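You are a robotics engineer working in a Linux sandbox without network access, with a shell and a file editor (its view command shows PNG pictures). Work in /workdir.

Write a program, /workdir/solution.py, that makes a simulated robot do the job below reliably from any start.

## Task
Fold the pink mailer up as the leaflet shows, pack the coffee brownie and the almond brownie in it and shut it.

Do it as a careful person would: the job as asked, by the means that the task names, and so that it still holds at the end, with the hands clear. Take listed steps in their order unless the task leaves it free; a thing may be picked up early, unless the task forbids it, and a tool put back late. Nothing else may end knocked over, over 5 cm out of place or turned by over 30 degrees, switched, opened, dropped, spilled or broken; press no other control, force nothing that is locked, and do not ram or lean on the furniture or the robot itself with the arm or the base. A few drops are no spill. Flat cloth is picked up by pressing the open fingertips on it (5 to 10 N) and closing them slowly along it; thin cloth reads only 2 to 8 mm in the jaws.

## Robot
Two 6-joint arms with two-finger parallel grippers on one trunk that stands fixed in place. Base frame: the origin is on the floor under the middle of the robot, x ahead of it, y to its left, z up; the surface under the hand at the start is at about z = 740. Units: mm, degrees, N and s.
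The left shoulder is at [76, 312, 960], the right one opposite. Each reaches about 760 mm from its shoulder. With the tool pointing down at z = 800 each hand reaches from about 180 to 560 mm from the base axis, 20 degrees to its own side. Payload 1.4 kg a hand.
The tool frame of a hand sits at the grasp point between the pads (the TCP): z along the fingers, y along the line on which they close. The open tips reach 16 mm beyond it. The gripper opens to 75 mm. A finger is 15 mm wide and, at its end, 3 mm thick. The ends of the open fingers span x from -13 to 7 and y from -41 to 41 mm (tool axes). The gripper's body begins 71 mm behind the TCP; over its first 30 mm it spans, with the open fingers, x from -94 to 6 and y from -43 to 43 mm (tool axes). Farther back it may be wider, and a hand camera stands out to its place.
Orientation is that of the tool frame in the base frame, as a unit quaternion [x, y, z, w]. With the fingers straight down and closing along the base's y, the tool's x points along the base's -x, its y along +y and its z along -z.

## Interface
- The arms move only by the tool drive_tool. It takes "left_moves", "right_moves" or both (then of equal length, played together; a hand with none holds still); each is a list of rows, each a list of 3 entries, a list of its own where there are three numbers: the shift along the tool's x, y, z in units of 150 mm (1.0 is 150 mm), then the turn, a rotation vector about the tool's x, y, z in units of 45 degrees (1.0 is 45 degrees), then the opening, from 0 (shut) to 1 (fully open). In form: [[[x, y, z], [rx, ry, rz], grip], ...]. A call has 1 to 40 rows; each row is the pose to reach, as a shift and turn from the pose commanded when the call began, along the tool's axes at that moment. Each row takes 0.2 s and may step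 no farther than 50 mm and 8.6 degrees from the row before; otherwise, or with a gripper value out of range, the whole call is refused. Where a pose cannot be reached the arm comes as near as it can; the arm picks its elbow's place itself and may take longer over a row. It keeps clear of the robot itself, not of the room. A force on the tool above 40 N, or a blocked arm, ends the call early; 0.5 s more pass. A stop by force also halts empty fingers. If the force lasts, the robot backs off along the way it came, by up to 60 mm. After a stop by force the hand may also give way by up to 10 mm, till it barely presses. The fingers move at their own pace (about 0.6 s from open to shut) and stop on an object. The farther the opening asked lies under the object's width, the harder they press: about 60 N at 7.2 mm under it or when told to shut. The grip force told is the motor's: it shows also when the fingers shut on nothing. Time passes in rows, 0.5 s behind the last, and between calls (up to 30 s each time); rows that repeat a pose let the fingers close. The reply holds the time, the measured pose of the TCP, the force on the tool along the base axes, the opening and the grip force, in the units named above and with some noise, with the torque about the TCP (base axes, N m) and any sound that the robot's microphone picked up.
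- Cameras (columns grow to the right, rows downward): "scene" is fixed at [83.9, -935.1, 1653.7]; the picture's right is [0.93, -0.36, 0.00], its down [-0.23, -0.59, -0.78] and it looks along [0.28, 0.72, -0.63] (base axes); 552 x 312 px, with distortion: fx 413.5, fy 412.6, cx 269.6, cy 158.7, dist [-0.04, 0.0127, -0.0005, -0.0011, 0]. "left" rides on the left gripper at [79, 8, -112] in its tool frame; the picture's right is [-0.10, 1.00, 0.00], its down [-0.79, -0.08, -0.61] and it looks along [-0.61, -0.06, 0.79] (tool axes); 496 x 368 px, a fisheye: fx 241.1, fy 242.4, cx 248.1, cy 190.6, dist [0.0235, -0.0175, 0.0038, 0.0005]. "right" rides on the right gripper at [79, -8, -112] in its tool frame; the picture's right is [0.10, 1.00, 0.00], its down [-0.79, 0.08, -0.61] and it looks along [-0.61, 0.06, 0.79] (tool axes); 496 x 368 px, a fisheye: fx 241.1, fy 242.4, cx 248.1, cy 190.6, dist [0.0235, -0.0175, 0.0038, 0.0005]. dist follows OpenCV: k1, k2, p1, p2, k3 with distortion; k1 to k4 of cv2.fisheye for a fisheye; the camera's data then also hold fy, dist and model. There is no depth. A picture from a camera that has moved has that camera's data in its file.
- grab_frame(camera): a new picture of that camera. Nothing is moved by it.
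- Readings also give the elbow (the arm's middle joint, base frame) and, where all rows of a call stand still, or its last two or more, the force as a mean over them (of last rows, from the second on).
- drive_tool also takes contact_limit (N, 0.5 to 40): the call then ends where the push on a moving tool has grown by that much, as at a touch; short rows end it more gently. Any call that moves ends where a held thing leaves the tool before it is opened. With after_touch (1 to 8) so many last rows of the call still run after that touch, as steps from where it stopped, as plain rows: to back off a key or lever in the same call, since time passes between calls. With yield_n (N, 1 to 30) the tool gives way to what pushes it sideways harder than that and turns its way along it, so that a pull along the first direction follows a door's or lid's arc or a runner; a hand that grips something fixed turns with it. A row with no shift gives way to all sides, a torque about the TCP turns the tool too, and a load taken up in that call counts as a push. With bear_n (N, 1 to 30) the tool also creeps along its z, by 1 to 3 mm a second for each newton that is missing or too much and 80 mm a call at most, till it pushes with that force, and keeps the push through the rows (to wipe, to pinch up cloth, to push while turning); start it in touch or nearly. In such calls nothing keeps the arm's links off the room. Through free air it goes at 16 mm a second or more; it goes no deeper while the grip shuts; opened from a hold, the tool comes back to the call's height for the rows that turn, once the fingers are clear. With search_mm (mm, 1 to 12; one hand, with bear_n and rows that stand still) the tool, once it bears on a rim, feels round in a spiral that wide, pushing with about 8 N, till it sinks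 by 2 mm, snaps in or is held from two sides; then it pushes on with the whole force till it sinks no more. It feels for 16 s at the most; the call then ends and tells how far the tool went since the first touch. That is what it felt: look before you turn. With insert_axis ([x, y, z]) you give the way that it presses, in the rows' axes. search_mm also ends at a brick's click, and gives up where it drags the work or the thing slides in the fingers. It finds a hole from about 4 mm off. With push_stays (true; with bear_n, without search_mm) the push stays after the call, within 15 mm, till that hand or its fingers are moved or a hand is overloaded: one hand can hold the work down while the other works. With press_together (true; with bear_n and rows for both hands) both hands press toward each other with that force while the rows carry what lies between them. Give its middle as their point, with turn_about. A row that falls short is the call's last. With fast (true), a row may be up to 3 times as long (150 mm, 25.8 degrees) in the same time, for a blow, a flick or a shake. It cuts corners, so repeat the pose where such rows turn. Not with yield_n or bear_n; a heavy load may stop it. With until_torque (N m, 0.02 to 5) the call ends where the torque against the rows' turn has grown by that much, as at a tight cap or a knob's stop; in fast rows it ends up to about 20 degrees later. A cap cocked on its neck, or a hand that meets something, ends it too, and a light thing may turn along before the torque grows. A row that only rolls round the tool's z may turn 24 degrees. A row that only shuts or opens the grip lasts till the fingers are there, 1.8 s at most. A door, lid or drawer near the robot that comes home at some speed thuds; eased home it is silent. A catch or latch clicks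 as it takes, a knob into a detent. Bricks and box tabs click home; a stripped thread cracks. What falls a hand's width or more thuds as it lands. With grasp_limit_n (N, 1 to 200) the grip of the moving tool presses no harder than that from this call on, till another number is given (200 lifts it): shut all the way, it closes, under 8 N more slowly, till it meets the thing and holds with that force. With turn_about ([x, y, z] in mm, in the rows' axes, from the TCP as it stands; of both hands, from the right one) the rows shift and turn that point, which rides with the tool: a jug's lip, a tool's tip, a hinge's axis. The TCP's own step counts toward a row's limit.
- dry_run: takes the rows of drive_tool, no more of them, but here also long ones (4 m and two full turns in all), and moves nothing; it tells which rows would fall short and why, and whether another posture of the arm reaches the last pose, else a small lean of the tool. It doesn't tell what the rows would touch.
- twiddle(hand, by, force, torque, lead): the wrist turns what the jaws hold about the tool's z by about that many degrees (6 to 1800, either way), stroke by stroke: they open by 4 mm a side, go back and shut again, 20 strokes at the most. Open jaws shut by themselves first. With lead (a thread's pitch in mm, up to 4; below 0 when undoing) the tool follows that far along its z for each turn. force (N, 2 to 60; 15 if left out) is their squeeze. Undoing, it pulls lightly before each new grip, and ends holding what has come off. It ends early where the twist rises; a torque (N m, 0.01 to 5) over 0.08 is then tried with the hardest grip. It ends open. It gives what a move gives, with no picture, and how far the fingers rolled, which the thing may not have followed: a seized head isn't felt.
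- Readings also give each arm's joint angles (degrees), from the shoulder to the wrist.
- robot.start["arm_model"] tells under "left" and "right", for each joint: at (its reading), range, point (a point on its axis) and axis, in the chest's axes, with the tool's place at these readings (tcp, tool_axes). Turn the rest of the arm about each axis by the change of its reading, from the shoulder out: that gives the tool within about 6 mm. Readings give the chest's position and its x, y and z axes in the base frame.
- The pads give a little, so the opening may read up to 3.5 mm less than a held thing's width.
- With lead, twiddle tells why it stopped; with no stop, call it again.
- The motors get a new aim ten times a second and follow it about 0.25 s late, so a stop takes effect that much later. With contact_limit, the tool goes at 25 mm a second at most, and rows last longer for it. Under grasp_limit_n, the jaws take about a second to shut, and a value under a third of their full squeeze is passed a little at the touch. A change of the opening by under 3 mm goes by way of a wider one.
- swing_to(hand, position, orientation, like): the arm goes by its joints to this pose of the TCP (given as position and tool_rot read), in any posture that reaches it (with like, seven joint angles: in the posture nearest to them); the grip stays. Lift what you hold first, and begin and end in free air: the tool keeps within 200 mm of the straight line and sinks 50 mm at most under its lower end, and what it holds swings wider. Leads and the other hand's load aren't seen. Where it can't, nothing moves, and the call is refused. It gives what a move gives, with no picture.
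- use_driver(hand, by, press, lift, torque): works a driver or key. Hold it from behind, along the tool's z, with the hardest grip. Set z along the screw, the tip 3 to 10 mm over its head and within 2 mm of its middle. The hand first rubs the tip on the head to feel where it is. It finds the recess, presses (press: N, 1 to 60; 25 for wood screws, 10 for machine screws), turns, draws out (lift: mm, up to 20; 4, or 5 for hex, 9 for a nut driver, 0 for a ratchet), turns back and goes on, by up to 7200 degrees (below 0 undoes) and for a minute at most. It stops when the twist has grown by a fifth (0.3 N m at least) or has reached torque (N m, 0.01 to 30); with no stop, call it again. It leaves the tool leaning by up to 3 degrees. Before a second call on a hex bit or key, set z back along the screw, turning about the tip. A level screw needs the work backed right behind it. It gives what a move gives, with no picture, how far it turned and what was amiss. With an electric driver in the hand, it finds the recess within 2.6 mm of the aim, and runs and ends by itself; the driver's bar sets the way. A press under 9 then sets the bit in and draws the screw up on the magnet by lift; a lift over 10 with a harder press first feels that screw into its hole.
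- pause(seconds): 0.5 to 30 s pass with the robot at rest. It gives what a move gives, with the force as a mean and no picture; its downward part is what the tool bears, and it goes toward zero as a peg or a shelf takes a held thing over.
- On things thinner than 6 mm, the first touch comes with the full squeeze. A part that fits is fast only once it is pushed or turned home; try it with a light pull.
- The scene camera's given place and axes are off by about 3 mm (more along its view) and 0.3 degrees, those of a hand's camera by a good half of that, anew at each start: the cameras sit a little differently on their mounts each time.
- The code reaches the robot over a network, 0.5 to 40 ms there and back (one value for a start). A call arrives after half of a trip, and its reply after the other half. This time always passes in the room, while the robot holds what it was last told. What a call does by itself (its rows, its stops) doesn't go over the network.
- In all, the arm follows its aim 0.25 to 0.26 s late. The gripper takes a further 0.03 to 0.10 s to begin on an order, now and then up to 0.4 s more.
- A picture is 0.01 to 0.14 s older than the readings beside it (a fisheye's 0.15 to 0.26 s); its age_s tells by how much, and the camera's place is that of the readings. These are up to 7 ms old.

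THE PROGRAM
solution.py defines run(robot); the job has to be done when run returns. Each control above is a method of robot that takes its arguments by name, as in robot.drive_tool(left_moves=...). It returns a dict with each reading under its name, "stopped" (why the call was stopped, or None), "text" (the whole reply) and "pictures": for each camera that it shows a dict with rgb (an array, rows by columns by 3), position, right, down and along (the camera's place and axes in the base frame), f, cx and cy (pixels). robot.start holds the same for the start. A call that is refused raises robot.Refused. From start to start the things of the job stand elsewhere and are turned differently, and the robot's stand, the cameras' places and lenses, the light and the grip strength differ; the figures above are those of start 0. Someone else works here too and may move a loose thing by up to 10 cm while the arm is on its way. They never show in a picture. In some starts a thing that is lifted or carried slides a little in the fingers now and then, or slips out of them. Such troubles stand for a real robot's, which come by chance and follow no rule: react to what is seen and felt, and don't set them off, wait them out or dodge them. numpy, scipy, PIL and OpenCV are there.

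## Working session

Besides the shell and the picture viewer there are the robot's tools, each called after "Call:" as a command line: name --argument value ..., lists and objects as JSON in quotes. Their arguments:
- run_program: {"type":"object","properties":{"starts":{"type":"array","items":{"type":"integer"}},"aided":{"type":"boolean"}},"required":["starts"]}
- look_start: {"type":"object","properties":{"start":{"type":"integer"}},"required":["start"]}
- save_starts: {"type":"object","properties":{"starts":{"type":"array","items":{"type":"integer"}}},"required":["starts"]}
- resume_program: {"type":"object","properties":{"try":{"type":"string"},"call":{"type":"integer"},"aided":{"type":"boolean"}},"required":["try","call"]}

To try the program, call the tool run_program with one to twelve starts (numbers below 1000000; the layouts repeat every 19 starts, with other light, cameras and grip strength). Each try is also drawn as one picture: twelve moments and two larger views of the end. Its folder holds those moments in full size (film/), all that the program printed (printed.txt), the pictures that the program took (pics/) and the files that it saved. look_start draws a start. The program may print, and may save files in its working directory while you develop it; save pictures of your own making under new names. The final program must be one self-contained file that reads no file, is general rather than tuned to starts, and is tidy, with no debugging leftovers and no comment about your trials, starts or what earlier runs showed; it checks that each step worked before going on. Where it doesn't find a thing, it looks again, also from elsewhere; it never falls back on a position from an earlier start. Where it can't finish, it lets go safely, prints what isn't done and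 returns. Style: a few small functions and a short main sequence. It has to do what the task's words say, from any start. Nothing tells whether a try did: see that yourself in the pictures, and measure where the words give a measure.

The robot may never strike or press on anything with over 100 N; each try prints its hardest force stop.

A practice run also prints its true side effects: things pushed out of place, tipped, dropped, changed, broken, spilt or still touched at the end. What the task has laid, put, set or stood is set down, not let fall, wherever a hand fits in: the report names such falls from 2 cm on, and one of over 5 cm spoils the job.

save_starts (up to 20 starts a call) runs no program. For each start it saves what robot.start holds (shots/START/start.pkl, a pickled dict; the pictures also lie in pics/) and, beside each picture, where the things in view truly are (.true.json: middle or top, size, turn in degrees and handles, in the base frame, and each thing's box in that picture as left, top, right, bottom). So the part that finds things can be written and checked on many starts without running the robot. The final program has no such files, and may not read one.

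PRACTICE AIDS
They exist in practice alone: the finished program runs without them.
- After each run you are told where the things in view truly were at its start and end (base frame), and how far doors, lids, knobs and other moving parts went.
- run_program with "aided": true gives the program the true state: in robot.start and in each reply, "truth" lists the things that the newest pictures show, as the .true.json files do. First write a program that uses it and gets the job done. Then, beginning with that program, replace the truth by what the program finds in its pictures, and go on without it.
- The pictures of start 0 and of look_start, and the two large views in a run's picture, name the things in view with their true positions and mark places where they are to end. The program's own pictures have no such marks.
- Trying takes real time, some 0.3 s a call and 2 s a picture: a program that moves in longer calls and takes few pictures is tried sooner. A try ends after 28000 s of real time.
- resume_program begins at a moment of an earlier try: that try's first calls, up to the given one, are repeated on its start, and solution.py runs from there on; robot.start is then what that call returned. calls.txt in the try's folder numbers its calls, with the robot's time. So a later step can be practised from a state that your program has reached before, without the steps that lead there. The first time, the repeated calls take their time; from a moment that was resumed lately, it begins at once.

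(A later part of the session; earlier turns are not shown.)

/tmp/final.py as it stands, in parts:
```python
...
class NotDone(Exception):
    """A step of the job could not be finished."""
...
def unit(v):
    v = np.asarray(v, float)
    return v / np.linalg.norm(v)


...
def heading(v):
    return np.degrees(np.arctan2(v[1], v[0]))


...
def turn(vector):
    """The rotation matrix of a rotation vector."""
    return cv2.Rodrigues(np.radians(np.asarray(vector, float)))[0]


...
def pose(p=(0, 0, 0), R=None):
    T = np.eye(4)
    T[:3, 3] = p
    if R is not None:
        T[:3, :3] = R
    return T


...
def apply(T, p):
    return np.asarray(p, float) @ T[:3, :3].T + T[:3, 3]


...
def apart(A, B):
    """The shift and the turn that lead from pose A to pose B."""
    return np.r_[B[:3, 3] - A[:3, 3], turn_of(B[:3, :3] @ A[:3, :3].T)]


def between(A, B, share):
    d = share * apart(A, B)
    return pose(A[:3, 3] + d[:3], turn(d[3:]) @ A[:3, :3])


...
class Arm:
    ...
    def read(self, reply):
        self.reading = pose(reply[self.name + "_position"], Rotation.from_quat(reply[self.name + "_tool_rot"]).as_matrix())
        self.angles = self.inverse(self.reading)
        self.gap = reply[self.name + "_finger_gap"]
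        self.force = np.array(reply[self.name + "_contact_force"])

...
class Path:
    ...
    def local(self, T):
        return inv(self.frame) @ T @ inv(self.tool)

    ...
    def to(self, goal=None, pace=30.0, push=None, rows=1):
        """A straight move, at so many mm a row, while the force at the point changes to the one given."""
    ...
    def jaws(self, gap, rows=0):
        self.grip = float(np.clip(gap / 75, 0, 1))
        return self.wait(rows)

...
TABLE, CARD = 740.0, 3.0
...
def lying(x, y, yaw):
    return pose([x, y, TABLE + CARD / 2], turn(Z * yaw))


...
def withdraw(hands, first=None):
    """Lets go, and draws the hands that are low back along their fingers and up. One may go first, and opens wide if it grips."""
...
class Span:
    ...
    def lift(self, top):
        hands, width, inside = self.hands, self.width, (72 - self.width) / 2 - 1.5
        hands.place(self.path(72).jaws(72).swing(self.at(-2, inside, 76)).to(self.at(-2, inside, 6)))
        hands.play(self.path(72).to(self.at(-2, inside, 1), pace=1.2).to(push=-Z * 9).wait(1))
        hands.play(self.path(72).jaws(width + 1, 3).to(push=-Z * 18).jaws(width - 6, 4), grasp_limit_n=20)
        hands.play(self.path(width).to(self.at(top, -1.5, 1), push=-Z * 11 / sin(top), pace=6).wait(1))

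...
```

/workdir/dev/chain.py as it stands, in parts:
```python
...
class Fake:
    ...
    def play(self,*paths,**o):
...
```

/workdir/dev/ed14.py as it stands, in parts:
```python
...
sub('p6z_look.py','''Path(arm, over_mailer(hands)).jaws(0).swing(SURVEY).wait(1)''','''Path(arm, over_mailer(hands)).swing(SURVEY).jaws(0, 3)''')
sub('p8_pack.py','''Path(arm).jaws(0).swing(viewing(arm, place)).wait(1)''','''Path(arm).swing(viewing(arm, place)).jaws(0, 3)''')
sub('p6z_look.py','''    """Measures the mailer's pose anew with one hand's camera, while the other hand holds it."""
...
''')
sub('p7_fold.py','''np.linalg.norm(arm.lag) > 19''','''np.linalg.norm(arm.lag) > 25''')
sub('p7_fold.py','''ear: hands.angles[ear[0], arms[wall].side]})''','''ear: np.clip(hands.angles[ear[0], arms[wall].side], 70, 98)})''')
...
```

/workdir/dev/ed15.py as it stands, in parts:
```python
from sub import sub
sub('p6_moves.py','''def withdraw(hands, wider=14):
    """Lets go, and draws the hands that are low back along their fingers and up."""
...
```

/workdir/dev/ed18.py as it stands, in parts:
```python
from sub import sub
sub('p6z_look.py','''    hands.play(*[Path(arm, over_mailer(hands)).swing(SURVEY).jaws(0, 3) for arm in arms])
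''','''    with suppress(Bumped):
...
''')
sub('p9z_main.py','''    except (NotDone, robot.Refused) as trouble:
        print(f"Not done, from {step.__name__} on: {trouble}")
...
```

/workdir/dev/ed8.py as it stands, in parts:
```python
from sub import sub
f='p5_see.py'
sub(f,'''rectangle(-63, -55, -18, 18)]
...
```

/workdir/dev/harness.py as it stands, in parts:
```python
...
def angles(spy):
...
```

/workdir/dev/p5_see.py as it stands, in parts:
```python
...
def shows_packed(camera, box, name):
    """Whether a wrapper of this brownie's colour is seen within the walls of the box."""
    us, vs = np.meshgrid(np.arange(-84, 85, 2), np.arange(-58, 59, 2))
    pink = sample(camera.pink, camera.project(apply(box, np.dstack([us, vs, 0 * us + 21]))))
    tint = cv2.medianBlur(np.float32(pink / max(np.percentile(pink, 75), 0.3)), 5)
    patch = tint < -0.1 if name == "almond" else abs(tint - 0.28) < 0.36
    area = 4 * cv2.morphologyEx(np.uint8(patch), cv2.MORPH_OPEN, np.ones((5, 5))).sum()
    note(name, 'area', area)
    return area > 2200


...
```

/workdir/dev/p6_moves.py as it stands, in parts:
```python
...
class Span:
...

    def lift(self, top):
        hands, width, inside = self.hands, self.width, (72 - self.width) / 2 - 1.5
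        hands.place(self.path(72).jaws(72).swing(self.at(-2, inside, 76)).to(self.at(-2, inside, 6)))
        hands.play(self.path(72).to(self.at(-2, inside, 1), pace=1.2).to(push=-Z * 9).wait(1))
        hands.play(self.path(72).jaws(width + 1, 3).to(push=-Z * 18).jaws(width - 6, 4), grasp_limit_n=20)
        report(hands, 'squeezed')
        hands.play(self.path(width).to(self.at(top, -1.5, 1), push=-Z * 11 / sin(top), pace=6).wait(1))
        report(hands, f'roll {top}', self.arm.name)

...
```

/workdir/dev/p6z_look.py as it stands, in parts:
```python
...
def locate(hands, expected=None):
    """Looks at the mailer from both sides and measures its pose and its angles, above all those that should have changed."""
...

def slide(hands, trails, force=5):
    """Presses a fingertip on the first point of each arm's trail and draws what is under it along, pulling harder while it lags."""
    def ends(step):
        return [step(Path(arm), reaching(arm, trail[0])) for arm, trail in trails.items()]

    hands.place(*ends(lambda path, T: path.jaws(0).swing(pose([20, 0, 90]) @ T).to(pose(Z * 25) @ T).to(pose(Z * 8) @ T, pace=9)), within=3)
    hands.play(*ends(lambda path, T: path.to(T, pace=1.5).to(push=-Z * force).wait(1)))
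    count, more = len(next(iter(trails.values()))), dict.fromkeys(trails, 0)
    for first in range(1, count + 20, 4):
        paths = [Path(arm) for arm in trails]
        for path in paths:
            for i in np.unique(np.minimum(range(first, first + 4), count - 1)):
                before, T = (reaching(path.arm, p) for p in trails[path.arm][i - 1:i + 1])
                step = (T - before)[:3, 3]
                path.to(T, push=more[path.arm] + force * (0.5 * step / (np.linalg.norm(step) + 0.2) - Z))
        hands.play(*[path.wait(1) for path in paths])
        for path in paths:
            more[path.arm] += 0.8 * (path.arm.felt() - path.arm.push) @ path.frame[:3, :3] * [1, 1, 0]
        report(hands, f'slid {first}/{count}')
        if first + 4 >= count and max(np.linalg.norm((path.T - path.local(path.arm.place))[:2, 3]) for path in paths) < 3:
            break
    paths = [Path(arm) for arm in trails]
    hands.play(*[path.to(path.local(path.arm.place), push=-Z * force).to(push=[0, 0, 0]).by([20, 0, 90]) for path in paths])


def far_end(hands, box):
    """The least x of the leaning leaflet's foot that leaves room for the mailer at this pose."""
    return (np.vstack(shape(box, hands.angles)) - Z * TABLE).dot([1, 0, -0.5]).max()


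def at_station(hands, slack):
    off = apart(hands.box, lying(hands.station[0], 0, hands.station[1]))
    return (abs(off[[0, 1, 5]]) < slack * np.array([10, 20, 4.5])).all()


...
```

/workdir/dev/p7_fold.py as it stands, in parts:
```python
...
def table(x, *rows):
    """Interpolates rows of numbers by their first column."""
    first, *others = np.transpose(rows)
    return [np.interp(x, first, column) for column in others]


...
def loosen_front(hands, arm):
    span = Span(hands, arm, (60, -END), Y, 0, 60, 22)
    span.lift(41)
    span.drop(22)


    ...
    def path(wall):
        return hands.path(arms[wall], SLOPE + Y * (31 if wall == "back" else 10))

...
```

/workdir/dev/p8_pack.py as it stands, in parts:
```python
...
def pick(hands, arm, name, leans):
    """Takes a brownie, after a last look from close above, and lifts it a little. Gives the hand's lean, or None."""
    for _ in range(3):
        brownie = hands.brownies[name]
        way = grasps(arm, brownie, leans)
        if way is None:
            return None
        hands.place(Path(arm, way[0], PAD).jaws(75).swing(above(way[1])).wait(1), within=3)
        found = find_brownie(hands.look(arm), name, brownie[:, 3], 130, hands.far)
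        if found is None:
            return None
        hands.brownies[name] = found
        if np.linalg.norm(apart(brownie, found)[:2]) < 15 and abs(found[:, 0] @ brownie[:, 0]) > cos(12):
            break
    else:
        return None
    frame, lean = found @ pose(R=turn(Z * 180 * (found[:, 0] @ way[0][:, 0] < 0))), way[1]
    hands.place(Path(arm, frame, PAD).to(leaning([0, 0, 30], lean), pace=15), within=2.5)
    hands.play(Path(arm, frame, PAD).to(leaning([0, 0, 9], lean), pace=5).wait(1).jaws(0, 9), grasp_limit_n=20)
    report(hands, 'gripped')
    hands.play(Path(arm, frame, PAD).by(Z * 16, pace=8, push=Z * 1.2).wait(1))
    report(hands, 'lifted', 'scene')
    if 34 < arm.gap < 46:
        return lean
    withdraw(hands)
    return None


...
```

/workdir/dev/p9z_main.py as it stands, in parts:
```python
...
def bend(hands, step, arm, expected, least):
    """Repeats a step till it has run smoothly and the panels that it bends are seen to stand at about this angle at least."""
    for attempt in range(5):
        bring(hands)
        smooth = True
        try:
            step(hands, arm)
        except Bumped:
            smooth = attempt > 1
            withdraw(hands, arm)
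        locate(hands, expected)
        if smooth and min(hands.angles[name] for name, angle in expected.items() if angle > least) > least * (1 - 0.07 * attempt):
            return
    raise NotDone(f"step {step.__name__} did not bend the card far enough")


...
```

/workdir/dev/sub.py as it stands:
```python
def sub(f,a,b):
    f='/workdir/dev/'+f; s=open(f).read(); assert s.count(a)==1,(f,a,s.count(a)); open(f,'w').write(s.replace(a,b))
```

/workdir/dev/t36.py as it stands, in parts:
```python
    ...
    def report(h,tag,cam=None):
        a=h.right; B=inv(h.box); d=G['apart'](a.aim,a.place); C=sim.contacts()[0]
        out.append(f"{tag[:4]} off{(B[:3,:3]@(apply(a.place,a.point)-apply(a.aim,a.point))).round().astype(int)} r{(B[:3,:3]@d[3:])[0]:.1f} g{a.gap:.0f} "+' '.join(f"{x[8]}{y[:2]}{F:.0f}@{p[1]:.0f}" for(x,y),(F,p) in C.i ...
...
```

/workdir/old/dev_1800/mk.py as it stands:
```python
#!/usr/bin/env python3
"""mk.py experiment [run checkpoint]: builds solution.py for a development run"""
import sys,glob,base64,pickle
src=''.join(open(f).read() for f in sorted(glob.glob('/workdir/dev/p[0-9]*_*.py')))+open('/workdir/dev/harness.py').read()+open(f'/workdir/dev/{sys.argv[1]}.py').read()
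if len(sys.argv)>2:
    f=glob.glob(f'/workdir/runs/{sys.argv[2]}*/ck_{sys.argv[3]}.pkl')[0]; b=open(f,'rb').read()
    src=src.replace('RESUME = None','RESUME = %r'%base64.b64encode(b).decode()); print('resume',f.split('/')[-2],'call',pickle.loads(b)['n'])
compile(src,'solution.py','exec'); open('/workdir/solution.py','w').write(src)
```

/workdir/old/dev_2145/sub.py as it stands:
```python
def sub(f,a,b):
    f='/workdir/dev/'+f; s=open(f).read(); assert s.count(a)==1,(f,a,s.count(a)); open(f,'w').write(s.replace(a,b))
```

```bash
cd /workdir/dev; cp -r /workdir/dev /workdir/old/dev_0330 2>/dev/null; cat > ed19.py <<'EOF'
from sub import sub
sub('p6_moves.py', '''    def lift(self, top):
        hands, width, inside = self.hands, self.width, (72 - self.width) / 2 - 1.5
''', '''    def lift(self, top, shove=0):
        """With a shove the hand bears inward, the more so if the outer fingertip clings to the table."""
        hands, width, inside = self.hands, self.width, (72 - self.width) / 2 - 1.5
''')
sub('p6_moves.py', '''        hands.play(self.path(72).jaws(width + 1, 3).to(push=-Z * 18).jaws(width - 6, 4), grasp_limit_n=20)
''', '''        path = self.path(72)
        hands.play(path.to(push=self.inward * shove - Z * 9).jaws(width + 1, 3), grasp_limit_n=20)
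        report(hands, 'closed')
        shove += np.clip(0.8 * (2 + self.arm.lag @ path.frame[:3, :3] @ self.inward), 0, shove)
        hands.play(self.path(72).to(push=self.inward * shove - Z * 18).jaws(width - 6, 4), grasp_limit_n=20)
''')
sub('p7_fold.py', 'span.lift(41)', 'span.lift(41, 3)')
sub('p6z_look.py', 'def slide(hands, trails, force=5):', 'def slide(hands, trails, force):')
sub('p6z_look.py', 'for first in range(1, count + 20, 4):', 'for first in range(1, count + 12, 4):')
sub('p6z_look.py', 'more[path.arm] += 0.8 *', 'more[path.arm] += 0.6 *')
sub('p6z_look.py', '''        if first + 4 >= count and max(np.linalg.norm((path.T - path.local(path.arm.place))[:2, 3]) for path in paths) < 3:
''', '''        if first + 4 >= count and all(arm.lag @ unit(trail[-1] - trail[0] + 0.01) < 3 for arm, trail in trails.items()):
''')
s = open('p6z_look.py').read()
a = s.index('def at_station')
s = s[:a] + '''def off_station(hands):
    """The shift in x and y and the turn that lead to the mailer's station."""
    return apart(hands.box, lying(hands.station[0], 0, hands.station[1]))[[0, 1, 5]]


def at_station(hands, slack):
    return (abs(off_station(hands)) < slack * np.array([10, 20, 4.5])).all()


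def stroke(hands, gain):
    """The mailer's poses along one stroke towards its station, which aims beyond by this gain and keeps clear of the leaflet."""
    box, miss = hands.box, off_station(hands)
    x, y = miss[:2] + np.clip((gain - 1) * miss[:2], (-15, -25), (15, 25))
    x, yaw = max(miss[0], -20) if abs(miss[2]) > 62 else x, np.clip(gain * miss[2], -62, 62)
    goal = lying(box[0, 3] + x, box[1, 3] + y, heading(box[:, 0]) + yaw)
    poses = [between(box, goal, share) for share in np.linspace(0, 1, int((np.hypot(x, y) + 2 * abs(yaw)) / 9) + 3)]
    limit = max(hands.far - 8, far_end(hands, box))
    return [pose(-X * max(0, far_end(hands, T) - limit)) @ T for T in poses]


def bring(hands):
    """Slides and turns the mailer to its station straight ahead; the fingertips slip, and each stroke allows for the slip of the last."""
    gain = 1.35
    for slack in [1.4] + [1] * 8 + [1.2, 1.2, 1.4, 1.4, 1.6, 1.8, 2]:
        if at_station(hands, slack):
            return
        box, poses = hands.box, stroke(hands, gain)
        asked = apart(box, poses[-1])
        across = box[:3, :3].T @ turn(-asked[3:] / 2) @ Y * (128 if hands.angles["back"] > 30 else 112)
        try:
            slide(hands, {arm: [apply(T, Z * CARD - across * arm.side) for T in poses] for arm in hands.both}, 8.5)
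            hands.box = between(box, poses[-1], 0.9 / gain)
        except Bumped:
            withdraw(hands)
        locate(hands)
        weighted = asked * [1, 1, 0, 0, 0, 4]
        gain = np.clip(0.9 * (weighted @ asked) / max(weighted @ apart(box, hands.box), 1), 1, 2.2)
        report(hands, f'stroke {asked[[0, 1, 5]]} did {apart(box, hands.box)[[0, 1, 5]]} gain {gain:.2f}')
    raise NotDone("the mailer could not be slid into place")


'''
open('p6z_look.py', 'w').write(s)
sub('p8_pack.py', 'if 34 < arm.gap < 46:', 'if 16 < arm.gap < 46:')
sub('p5_see.py', 'return area > 2200', 'return area > 1400')
sub('p9z_main.py', 'for attempt in range(5):', 'for attempt in range(6):')
EOF
python3 ed19.py; tail -c 300 p6z_look.py | cat -A | tail -5; cat chain.py | head -70; cat mk.py final.py all.py
```

```text
        gain = np.clip(0.9 * (weighted @ asked) / max(weighted @ apart(box, hands.box), 1), 1, 2.2)$
        report(hands, f'stroke {asked[[0, 1, 5]]} did {apart(box, hands.box)[[0, 1, 5]]} gain {gain:.2f}')$
    raise NotDone("the mailer could not be slid into place")$
$
$
"""kinematic dry run: trunk, limit, arm-arm clearance, leaflet need, the low zone, and hand-panel nearness"""
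import sys,glob; sys.path.insert(0,'/workdir/dev')
from util import *
def program(extra=''):
    G={}; exec(compile(''.join(open(f).read() for f in sorted(glob.glob('/workdir/dev/p[0-9]*_*.py')))+open('/workdir/dev/spheres.py').read()+extra,'prog','exec'),G)
    G.update(report=lambda *a,**k:None,note=lambda *a:None); return G
class Fake:
    start=start(17)
def rig(G):
    H=G['Hands']; W={}
    def reset(): W.clear(); W.update(told=999,arms=999,trunk=999,limit=99,far=0,table=99,low=[],t=0,at={})
    def play(self,*paths,**o):
        n=max(len(p.rows) for p in paths)
        for p in paths: p.wait(n-len(p.rows))
        f=sys._getframe(1)
        while f.f_code.co_name in('place','play','<lambda>'): f=f.f_back
        for i in range(n):
            for p in paths:
                a=p.arm; a.told=a.inverse(a.row(*p.rows[i])); a.angles=a.q; a.gap=max(a.grip*75,2) if a.grip or o.get('grasp_limit_n')!=20 and a.gap!=40 else 40; a.reading=a.forward(a.q)
            lim=min(min((p.arm.q-G['LOW']).min(),(G['HIGH']-p.arm.q).min(),p.arm.q[2]-21) for p in paths); v=dict(limit=lim)
            if i%2==0 or i==n-1:
                B=[a.balls(a.q,a.grip*75) for a in self.both]; A=np.vstack([b[7:] for b in B])
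                v.update(told=G['clearance'](*[a.balls(getattr(a,'told',a.q),a.grip*75) for a in self.both]),arms=G['clearance'](*B),
                   trunk=(np.linalg.norm(np.maximum(0,abs(A[:,:3]-[10,0,820])-[150,445,35]),axis=1)-A[:,3]).min(),table=(A[:,2]-A[:,3]-740)[A[:,3]>3].min())
                W['far']=max(W['far'],(A[:,0]+A[:,3]/.875-(A[:,2]-740)*.554)[abs(A[:,1])-A[:,3]<300].max(initial=0)); W['low'].append(A[A[:,2]-A[:,3]<772])
            for k in v:
                if v[k]<W[k]: W[k]=v[k]; W['at'][k]=f'{f.f_code.co_name}:{f.f_lineno-f.f_code.co_firstlineno}.{i}/{n}'
        W['t']+=n*.2+.5; self.heard='click'
    H.play=play; H.place=lambda self,*p,**k: play(self,*p); G['Arm'].felt=lambda a:a.push; G['Arm'].lag=property(lambda a:np.array([0,0,-4.])); H.look=lambda *a: None
    def fresh(x,y,yaw,angles,st=None):
        if st: Fake.start=st
        h=H(Fake); h.box=G['pose']([x,y,741.5],G['turn'](G['Z']*yaw)); h.angles={n:angles.get(n,angles.get(n[0],0)) for n in G['PANELS']}
        reset()
        if not st: h.play(*[G['Path'](a,G['over_mailer'](h)).jaws(0).swing(G['SURVEY']) for a in h.both]); reset()
        return h
    return fresh,W,reset
def line(W,far):
    return f"t{W['t']:.0f} "+(f"far+{W['far']-far:.0f} " if W['far']>far-5 else '')+' '.join(f"{k}={W[k]:.0f}@{W['at'][k]}" for k,l in dict(told=14,arms=10,trunk=28,limit=.01,table=2).items() if W[k]<l)
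FOOT=[698,770,704,654,716,769,822,642,752,592,675,708,613,722,768,708,817,700,610]
def whole(s):
    G=program(); fresh,W,reset=rig(G); T=truth(s); m=T['pink mailer']; h=fresh(*m['centre'][:2],m['yaw'],{},start(s)); h.far=FOOT[s]
    h.brownies={n:G['lying'](*T[n+' brownie']['centre'][:2],T[n+' brownie']['yaw']) for n in('almond','coffee')}
    G['see_table']=lambda h:G['stand_aside'](h,*h.both); G['fit_blank']=lambda *a:None; G['find_brownie']=lambda c,n,*a:h.brownies[n]
    G['fit_mailer']=lambda c,b,a,u=(),locked=():(b,a,1,1)
    class C: pose=np.eye(4); card=np.zeros((9,9),np.float32); project=lambda p:p[:,:2]*0
    G['Hands'].look=lambda *a:C; G['shows_packed']=lambda *a:True; out=[]
    def cal(h):
        G['stand_aside'](h,*h.both)
        for a in h.both:
            fr=G['over_mailer'](h,(340,-30-40*a.side),(400,30-40*a.side)); V=[v for v in G['VIEWS'] if G['Path'](a,fr).room(v)>2]; a.sights=[0]*9
            if len(V)<9: out.append(f'   views {a.name} {len(V)}')
            for v in V: h.place(G['Path'](a,fr).swing(v))
            h.play(G['Path'](a,fr).swing(G['SURVEY'])); G['stand_aside'](h,a)
    total=0
    for step in (cal,)+G['STEPS'][1:]:
        reset()
        try: step(h)
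        except G['NotDone'] as e: out.append(f'   {step.__name__} NOTDONE {e}')
        l=line(W,h.far); total+=W['t']
        if len(l.split())>1: out.append(f'   {step.__name__} {l}')
    return f'{s} F{h.far} t{total:.0f}\n'+'\n'.join(out)
if __name__=='__main__':
    import multiprocessing as mp
    with mp.Pool(2) as p:
        for l in p.imap(whole,map(int,sys.argv[1:])): print(l)
#!/usr/bin/env python3
"""mk.py experiment [run:checkpoint ...]: builds solution.py for a development run"""
import sys,glob,base64,pickle
src=''.join(open(f).read() for f in sorted(glob.glob('/workdir/dev/p[0-9]*_*.py')))+open('/workdir/dev/harness.py').read()+open(f'/workdir/dev/{sys.argv[1]}.py').read()
R=[]
for a in sys.argv[2:]:
    run,tag=a.split(':'); f=sorted(glob.glob(f'/workdir/runs/{run}*'))[0]+f'/ck_{tag}.pkl'; b=open(f,'rb').read()
    R.append(base64.b64encode(b).decode()); print('resume',f.split('/')[-2],'call',pickle.loads(b)['n'])
src=src.replace('RESUME = []','RESUME = %r'%R)
compile(src,'solution.py','exec'); open('/workdir/solution.py','w').write(src)
#!/usr/bin/env python3
"""builds the finished solution.py: the pieces without the lines that only log"""
import glob,re,sys
src=''.join(open(f).read() for f in sorted(glob.glob('/workdir/dev/p[0-9]*_*.py')))
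src='\n'.join(l for l in src.split('\n') if not re.match(r'\s*(report|note)\(',l)).rstrip()+'\n'
src=re.sub(r'\n+(# -{20,} )',r'\n\n\n\1',src)
assert not re.search(r'report|note\(|truth',src); compile(src,'solution.py','exec')
open(sys.argv[1] if sys.argv[1:] else '/workdir/solution.py','w').write(src); print(len(src.split('\n')),'lines')
def experiment(hands):
    steps(hands)
```

```bash
cd /workdir; awk '/checkpoint pack_both/,0' runs/054_start38/log.txt | cut -c1-170 | head -50; grep -n STOPPED runs/054_start48/log.txt runs/055_start25/log.txt | cut -c1-260
```

```text
== checkpoint pack_both call 390 t=889.0
#395 almond true None got [ 381. -444.    0.] mark 0.39
#398 almond true None got [ 380.  -444.     1.5] mark 0.3
#400 gripped:  | r tip(435,-50,9) off(1,1,0) F(0,0,0) g0
#401 lifted:  | r tip(437,-45,30) off(3,7,7) F(0,0,-3) g0
#407 fit 0.98 at (446,-12,-93) F=88 B=86 Lid=-3 Rfe=90 Rbe=90 Ro=90 Rr=90 Ri=90 Lfe=90 Lbe=90 Lo=90 Lr=90 Li=90
#414 almond true None got [ 347. -415.   13.] almond area 0; mark 0.22
#420 almond true None got [ 340.  -409.    18.5] mark 0.19
#422 gripped:  | r tip(401,-84,10) off(-1,2,1) F(0,0,0) g20
#423 lifted:  | r tip(400,-88,23) off(-1,0,-1) F(0,0,2) g20
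#429 fit 0.97 at (446,-13,-92) F=88 B=85 Lid=-2 Rfe=90 Rbe=90 Ro=90 Rr=90 Ri=90 Lfe=90 Lbe=90 Lo=90 Lr=90 Li=90
#436 almond true None got [ 345. -408.   29.] almond area 0; mark 0.23
#439 almond true None got [ 347.  -404.     1.5] mark 0.17
#442 almond true None got [ 341. -404.   37.] mark 0.17
#446 almond true None got [ 347.  -402.     1.5] mark 0.18
#451 fit 0.97 at (445,-13,-93) F=88 B=84 Lid=-1 Rfe=90 Rbe=90 Ro=90 Rr=90 Ri=90 Lfe=90 Lbe=90 Lo=90 Lr=90 Li=90
#458 almond true None got [ 344. -407.   30.] almond area 0; mark 0.24
#461 almond true None got [ 337. -403.   40.] mark 0.16
#463 gripped:  | r tip(395,-89,9) off(0,0,0) F(0,0,0) g20
#464 lifted:  | r tip(395,-88,25) off(0,2,1) F(0,0,0) g20
#470 fit 0.97 at (444,-12,-93) F=88 B=84 Lid=-1 Rfe=90 Rbe=90 Ro=90 Rr=90 Ri=90 Lfe=90 Lbe=90 Lo=90 Lr=90 Li=90
#477 almond true None got [ 345. -399.   39.] almond area 0; mark 0.26
#481 almond true None got [ 337. -398.   60.] mark 0.15
#485 almond true None got [ 334. -410.   23.] mark 0.19
#489 almond true None got [ 347. -395.   60.] mark 0.17
#494 fit 0.98 at (445,-12,-93) F=88 B=85 Lid=-2 Rfe=90 Rbe=90 Ro=90 Rr=90 Ri=90 Lfe=90 Lbe=90 Lo=90 Lr=90 Li=90
FAILED NotDone('the almond brownie is not in the box') @ pack:1384<pack_both:1645<steps:1816
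wall 1824 sim 1093.0
runs/054_start48/log.txt:86:  #304 STOPPED stopped in row 13 (right hand): the held thing left the tool; the commanded pose is now the measured one @ roll_side:24<close_side:12<raise_side:6
runs/054_start48/log.txt:87:  #305 STOPPED stopped in row 2 (right hand): the held thing left the tool; the commanded pose is now the measured one @ roll_side:24<close_side:12<raise_side:6
runs/054_start48/log.txt:89:  #307 STOPPED stopped in row 2 (right hand): the held thing left the tool; the commanded pose is now the measured one @ lock_side:3<close_side:16<raise_side:6
runs/054_start48/log.txt:90:  #308 STOPPED stopped in row 5 (right hand): the force on the tool passed its limit at 40 N (the readings are from after the @ lock_side:3<close_side:16<raise_side:6
runs/054_start48/log.txt:91:  #309 STOPPED stopped in row 2 (right hand): the held thing left the tool; the commanded pose is now the measured one @ press_rim:3<lock_side:5<close_side:16
runs/054_start48/log.txt:104:  #338 STOPPED stopped in row 13 (left hand): the held thing left the tool; the commanded pose is now the measured one @ roll_side:24<close_side:12<raise_side:6
runs/054_start48/log.txt:112:  #347 STOPPED stopped in row 11 (left hand): the arm was blocked; the commanded pose is now the measured one @ press_rim:3<lock_side:17<close_side:16
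runs/054_start48/log.txt:114:  #349 STOPPED stopped in row 5 (left hand): the force on the tool passed its limit at 40 N (the readings are from after the  @ press_rim:3<lock_side:17<close_side:16
runs/054_start48/log.txt:116:  #351 STOPPED stopped in row 11 (left hand): the arm was blocked; the commanded pose is now the measured one @ press_rim:3<lock_side:17<close_side:16
runs/054_start48/log.txt:118:  #353 STOPPED stopped in row 12 (left hand): the arm was blocked; the commanded pose is now the measured one @ press_rim:3<lock_side:17<close_side:16
runs/055_start25/log.txt:58:  #279 STOPPED stopped in row 2 (right hand): the force on the tool passed its limit at 40 N (the readings are from after the @ trial:4
runs/055_start25/log.txt:64:  #331 STOPPED stopped in row 2 (right hand): the force on the tool passed its limit at 40 N (the readings are from after the @ trial:4
runs/055_start25/log.txt:65:  #338 STOPPED stopped in row 2 (right hand): the force on the tool passed its limit at 40 N (the readings are from after the @ trial:4
```

```bash
cd /workdir/dev; python3 - <<'EOF'
from sub import sub
sub('p8_pack.py', '''            break
    else:
        return None
''', '''            break
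''')
EOF
time python3 chain.py 0 1 2 3 4 5 6 7 8 9 10 11 12 13 14 15 16 17 18 2>&1 | grep -v -E "raise_sides|shut_lid|turn_ears|pack_both" | cut -c1-200
```

```text
0 F698 t735
   begin_back t67 limit=-7@push_back:14.15/21
   raise_back t31 limit=0@push_back:25.27/28
1 F770 t776
2 F704 t744
3 F654 t750
   clear_table t48 limit=-7@set_down:3.10/13
4 F716 t725

5 F769 t762
6 F822 t727
7 F642 t750
8 F752 t711
9 F592 t781
   begin_back t87 trunk=18@slide:6.2/10
10 F675 t742
11 F708 t739
12 F613 t788

13 F722 t736
14 F768 t764
15 F708 t744
16 F817 t753
17 F700 t729

18 F610 t778
   clear_table t50 limit=-7@set_down:3.10/13
real	1m43.211s
user	3m12.945s
sys	0m0.454s
```

```bash
cd /workdir/dev; python3 final.py /workdir/old/final_0335.py; python3 mk.py all
```

```text
1670 lines
```

Call:
run_program --starts '[50,51,52,53,54,55,56,57,58,62,66,68]'

```text
start 50: the program ran to its end; ended at 1501 s after 672 calls; force stops 0; side effects: none; picture: runs/056_start50/film.png
truly, at the start (base frame, mm): pink mailer middle [337.0, -119.0, 741.0], turned -9.0 degrees; coffee brownie middle [323.0, 410.0, 750.0], turned -45.0 degrees; pink mailer inside top [338.0, -115.0, 743.0], turned -9.0 degrees; almond brownie middle [318.0, -401.0, 750.0], turned 97.0 degrees; pink mailer front wall middle [323.0, -211.0, 741.0], turned to 0.0 degrees (shut 90.0, open 0.0); pink mailer left front ear middle [202.0, -190.0, 741.0], turned to -0.0 degrees (shut 90.0, open 0.0); pink mailer right front ear middle [444.0, -229.0, 741.0], turned to -0.0 degrees (shut 90.0, open 0.0); pink mailer left outer wall middle [209.0, -99.0, 741.0], turned to 0.0 degrees (shut 90.0, open 0.0); pink mailer right outer wall middle [466.0, -140.0, 741.0], turned to 0.0 degrees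 (shut 90.0, open 0.0); pink mailer left wall top middle [175.0, -93.0, 741.0], turned to 0.0 degrees (shut 90.0, open 0.0); pink mailer right wall top middle [500.0, -145.0, 741.0], turned to 0.0 degrees (shut 90.0, open 0.0); pink mailer back wall middle [352.0, -27.0, 741.0], turned to -0.0 degrees (shut 90.0, open 0.0); pink mailer left inner wall middle [141.0, -88.0, 741.0], turned to 0.0 degrees (shut 90.0, open 0.0); pink mailer right inner wall middle [534.0, -151.0, 741.0], turned to 0.0 degrees (shut 90.0, open 0.0); pink mailer left back ear middle [231.0, -9.0, 741.0], turned to 0.0 degrees (shut 90.0, open 0.0); pink mailer right back ear middle [473.0, -48.0, 741.0], turned to 0.0 degrees (shut 90.0, open 0.0)
truly, at the end (base frame, mm): pink mailer middle [446.0, -8.0, 741.0], turned -90.0 degrees; coffee brownie middle [422.0, -8.0, 753.0], turned -88.0 degrees; pink mailer right lid wing middle [449.0, -96.0, 834.0], turned to 87.6 degrees (shut 90.0, open 0.0); pink mailer tuck flap middle [407.0, -9.0, 914.0], turned to -0.4 degrees (shut 90.0, open 0.0); pink mailer left lid wing middle [447.0, 80.0, 834.0], turned to 87.6 degrees (shut 90.0, open 0.0); pink mailer right wall top middle [447.0, -103.0, 806.0], turned to 73.5 degrees (shut 90.0, open 0.0); pink mailer left wall top middle [445.0, 87.0, 805.0], turned to 78.6 degrees (shut 90.0, open 0.0); pink mailer lid middle [466.0, -8.0, 849.0], turned to 41.0 degrees (shut 90.0, open 0.0); pink mailer right front ear middle [410.0, -104.0, 775.0], turned to 89.6 degrees (shut 90.0, open 0.0); pink mailer right inner wall middle [447.0, -100.0, 775.0], turned to 105.6 degrees (shut 90.0, open 0.0); pink mailer right outer wall middle [447.0, -107.0, 773.0], turned to 89.8 degrees (shut 90.0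, open 0.0); pink mailer left front ear middle [408.0, 87.0, 775.0], turned to 89.5 degrees (shut 90.0, open 0.0); pink mailer left outer wall middle [445.0, 90.0, 773.0], turned to 89.6 degrees (shut 90.0, open 0.0); pink mailer left inner wall middle [445.0, 83.0, 775.0], turned to 100.6 degrees (shut 90.0, open 0.0); pink mailer front wall middle [381.0, -9.0, 773.0], turned to 83.7 degrees (shut 90.0, open 0.0); leaflet middle [701.0, -41.0, 873.0], turned -86.0 degrees
truly, parts that move: pink mailer front wall turns from 90 (shut) to 0 (open) degrees: 0 at the start, 0 to 142 on the way, 83.7 at the end; pink mailer left front ear turns from 90 (shut) to 0 (open) degrees: -0 at the start, -14.4 to 168.8 on the way, 89.5 at the end; pink mailer right front ear turns from 90 (shut) to 0 (open) degrees: -0 at the start, -14.4 to 172 on the way, 89.6 at the end; pink mailer left outer wall turns from 90 (shut) to 0 (open) degrees: 0 at the start, -0.3 to 91.2 on the way, 89.6 at the end; pink mailer right outer wall turns from 90 (shut) to 0 (open) degrees: 0 at the start, -0.5 to 90.6 on the way, 89.8 at the end; pink mailer left wall top turns from 90 (shut) to 0 (open) degrees: 0 at the start, -1.9 to 80.9 on the way, 78.6 at the end; pink mailer right wall top turns from 90 (shut) to 0 (open) degrees: 0 at the start, -1.7 to 79.9 on the way, 73.5 at the end; pink mailer back wall turns from 90 (shut) to 0 (open) degrees: -0 at the start, -0 to 136.4 on the way, 91.2 at the end
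NotDone('the mailer was lost from sight')

start 51: the program ran to its end; ended at 1070 s after 481 calls; force stops 0; side effects: none; picture: runs/056_start51/film.png
truly, at the start (base frame, mm): pink mailer middle [454.0, 100.0, 741.0], turned -154.0 degrees; coffee brownie middle [322.0, 466.0, 750.0], turned 129.0 degrees; pink mailer inside top [456.0, 96.0, 743.0], turned -154.0 degrees; almond brownie middle [392.0, -272.0, 750.0], turned -20.0 degrees; pink mailer right inner wall middle [275.0, 12.0, 741.0], turned to 0.0 degrees (shut 90.0, open 0.0); pink mailer right wall top middle [306.0, 27.0, 741.0], turned to 0.0 degrees (shut 90.0, open 0.0); pink mailer right back ear middle [385.0, -37.0, 741.0], turned to 0.0 degrees (shut 90.0, open 0.0); pink mailer right outer wall middle [337.0, 42.0, 741.0], turned to 0.0 degrees (shut 90.0, open 0.0); pink mailer right front ear middle [304.0, 128.0, 741.0], turned to -0.0 degrees (shut 90.0, open 0.0); pink mailer front wall middle [413.0, 183.0, 741.0], turned to 0.0 degrees (shut 90.0, open 0.0); pink mailer right lid wing middle [437.0, -115.0, 741.0], turned to 0.0 degrees (shut 90.0, open 0.0); pink mailer left front ear middle [523.0, 236.0, 741.0], turned to -0.0 degrees (shut 90.0, open 0.0); pink mailer back wall middle [495.0, 16.0, 741.0], turned to -0.0 degrees (shut 90.0, open 0.0); pink mailer lid middle [536.0, -66.0, 741.0], turned to -0.0 degrees (shut 90.0, open 0.0); pink mailer left outer wall middle [571.0, 157.0, 741.0], turned to 0.0 degrees (shut 90.0, open 0.0); pink mailer tuck flap middle [575.0, -144.0, 741.0], turned to -0.0 degrees (shut 90.0, open 0.0)
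truly, at the end (base frame, mm): pink mailer left wall top middle [455.0, 99.0, 805.0], turned to 90.4 degrees (shut 90.0, open 0.0); pink mailer right wall top middle [434.0, -90.0, 805.0], turned to 80.8 degrees (shut 90.0, open 0.0); pink mailer left front ear middle [419.0, 104.0, 774.0], turned to 89.5 degrees (shut 90.0, open 0.0); pink mailer left lid wing middle [454.0, 92.0, 780.0], turned to 89.0 degrees (shut 90.0, open 0.0); pink mailer left outer wall middle [456.0, 103.0, 773.0], turned to 89.6 degrees (shut 90.0, open 0.0); pink mailer left inner wall middle [455.0, 96.0, 773.0], turned to 89.0 degrees (shut 90.0, open 0.0); pink mailer right lid wing middle [434.0, -82.0, 780.0], turned to 89.0 degrees (shut 90.0, open 0.0); pink mailer right outer wall middle [433.0, -93.0, 773.0], turned to 89.6 degrees (shut 90.0, open 0.0); pink mailer right inner wall middle [434.0, -86.0, 775.0], turned to 98.5 degrees (shut 90.0, open 0.0); pink mailer lid middle [445.0, 5.0, 803.0], turned to 90.3 degrees (shut 90.0, open 0.0); pink mailer tuck flap middle [387.0, 11.0, 773.0], turned to 92.5 degrees (shut 90.0, open 0.0); pink mailer front wall middle [381.0, 12.0, 773.0], turned to 84.7 degrees (shut 90.0, open 0.0); pink mailer back wall middle [505.0, -2.0, 773.0], turned to 91.2 degrees (shut 90.0, open 0.0); leaflet middle [814.0, 100.0, 873.0], turned -90.0 degrees
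truly, parts that move: pink mailer right inner wall turns from 90 (shut) to 0 (open) degrees: 0 at the start, 0 to 126.9 on the way, 98.5 at the end; pink mailer right wall top turns from 90 (shut) to 0 (open) degrees: 0 at the start, -1.9 to 81.7 on the way, 80.8 at the end; pink mailer right back ear turns from 90 (shut) to 0 (open) degrees: 0 at the start, -2.8 to 166.4 on the way, 89.6 at the end; pink mailer right outer wall turns from 90 (shut) to 0 (open) degrees: 0 at the start, -0.2 to 90.5 on the way, 89.6 at the end; pink mailer right front ear turns from 90 (shut) to 0 (open) degrees: -0 at the start, -5 to 172 on the way, 89.5 at the end; pink mailer front wall turns from 90 (shut) to 0 (open) degrees: 0 at the start, 0 to 137.3 on the way, 84.7 at the end; pink mailer right lid wing turns from 90 (shut) to 0 (open) degrees: 0 at the start, 0 to 93 on the way, 89 at the end; pink mailer left front ear turns from 90 (shut) to 0 (open) degrees: -0 at the start, -5 to 169.2 on the way, 89.5 at the end

start 52: the program ran to its end; ended at 605 s after 327 calls; force stops 0; side effects: none; picture: runs/056_start52/film.png
truly, at the start (base frame, mm): pink mailer middle [475.0, 227.0, 741.0], turned 143.0 degrees; coffee brownie middle [445.0, 541.0, 750.0], turned 91.0 degrees; pink mailer inside top [473.0, 224.0, 743.0], turned 143.0 degrees; almond brownie middle [480.0, -241.0, 750.0], turned 124.0 degrees; pink mailer right wall top middle [344.0, 327.0, 741.0], turned to 0.0 degrees (shut 90.0, open 0.0); pink mailer right inner wall middle [316.0, 348.0, 741.0], turned to 0.0 degrees (shut 90.0, open 0.0); pink mailer right outer wall middle [371.0, 306.0, 741.0], turned to 0.0 degrees (shut 90.0, open 0.0); pink mailer right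 front ear middle [433.0, 374.0, 741.0], turned to -0.0 degrees (shut 90.0, open 0.0); pink mailer right back ear middle [322.0, 228.0, 741.0], turned to 0.0 degrees (shut 90.0, open 0.0); pink mailer front wall middle [531.0, 301.0, 741.0], turned to 0.0 degrees (shut 90.0, open 0.0); pink mailer back wall middle [419.0, 153.0, 741.0], turned to -0.0 degrees (shut 90.0, open 0.0); pink mailer right lid wing middle [275.0, 146.0, 741.0], turned to 0.0 degrees (shut 90.0, open 0.0); pink mailer lid middle [363.0, 80.0, 741.0], turned to 0.0 degrees (shut 90.0, open 0.0); pink mailer left front ear middle [628.0, 226.0, 741.0], turned to -0.0 degrees (shut 90.0, open 0.0); pink mailer left outer wall middle [579.0, 149.0, 741.0], turned to 0.0 degrees (shut 90.0, open 0.0); pink mailer left back ear middle [517.0, 80.0, 741.0], turned to 0.0 degrees (shut 90.0, open 0.0)
truly, at the end (base frame, mm): pink mailer middle [392.0, 3.0, 742.0], turned -99.0 degrees; coffee brownie middle [445.0, 541.0, 750.0], turned 91.0 degrees; pink mailer inside top [396.0, 3.0, 743.0], turned -99.0 degrees; almond brownie middle [378.0, -444.0, 750.0], turned 178.0 degrees; pink mailer left wall top middle [418.0, 166.0, 742.0], turned to 0.1 degrees (shut 90.0, open 0.0); pink mailer left outer wall middle [413.0, 132.0, 741.0], turned to -0.0 degrees (shut 90.0, open 0.0); pink mailer left inner wall middle [424.0, 200.0, 742.0], turned to 0.0 degrees (shut 90.0, open 0.0); pink mailer left front ear middle [321.0, 139.0, 742.0], turned to 0.1 degrees (shut 90.0, open 0.0); pink mailer right wall top middle [365.0, -160.0, 742.0], turned to 0.2 degrees (shut 90.0, open 0.0); pink mailer right outer wall middle [371.0, -125.0, 742.0], turned to 0.2 degrees (shut 90.0, open 0.0); pink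 mailer right inner wall middle [360.0, -193.0, 742.0], turned to 0.1 degrees (shut 90.0, open 0.0); pink mailer right back ear middle [463.0, -132.0, 742.0], turned to 0.0 degrees (shut 90.0, open 0.0); pink mailer left back ear middle [502.0, 109.0, 742.0], turned to 0.3 degrees (shut 90.0, open 0.0); pink mailer right front ear middle [282.0, -103.0, 742.0], turned to 0.0 degrees (shut 90.0, open 0.0); pink mailer front wall middle [300.0, 18.0, 742.0], turned to 0.0 degrees (shut 90.0, open 0.0); pink mailer right lid wing middle [557.0, -135.0, 742.0], turned to 0.0 degrees (shut 90.0, open 0.0)
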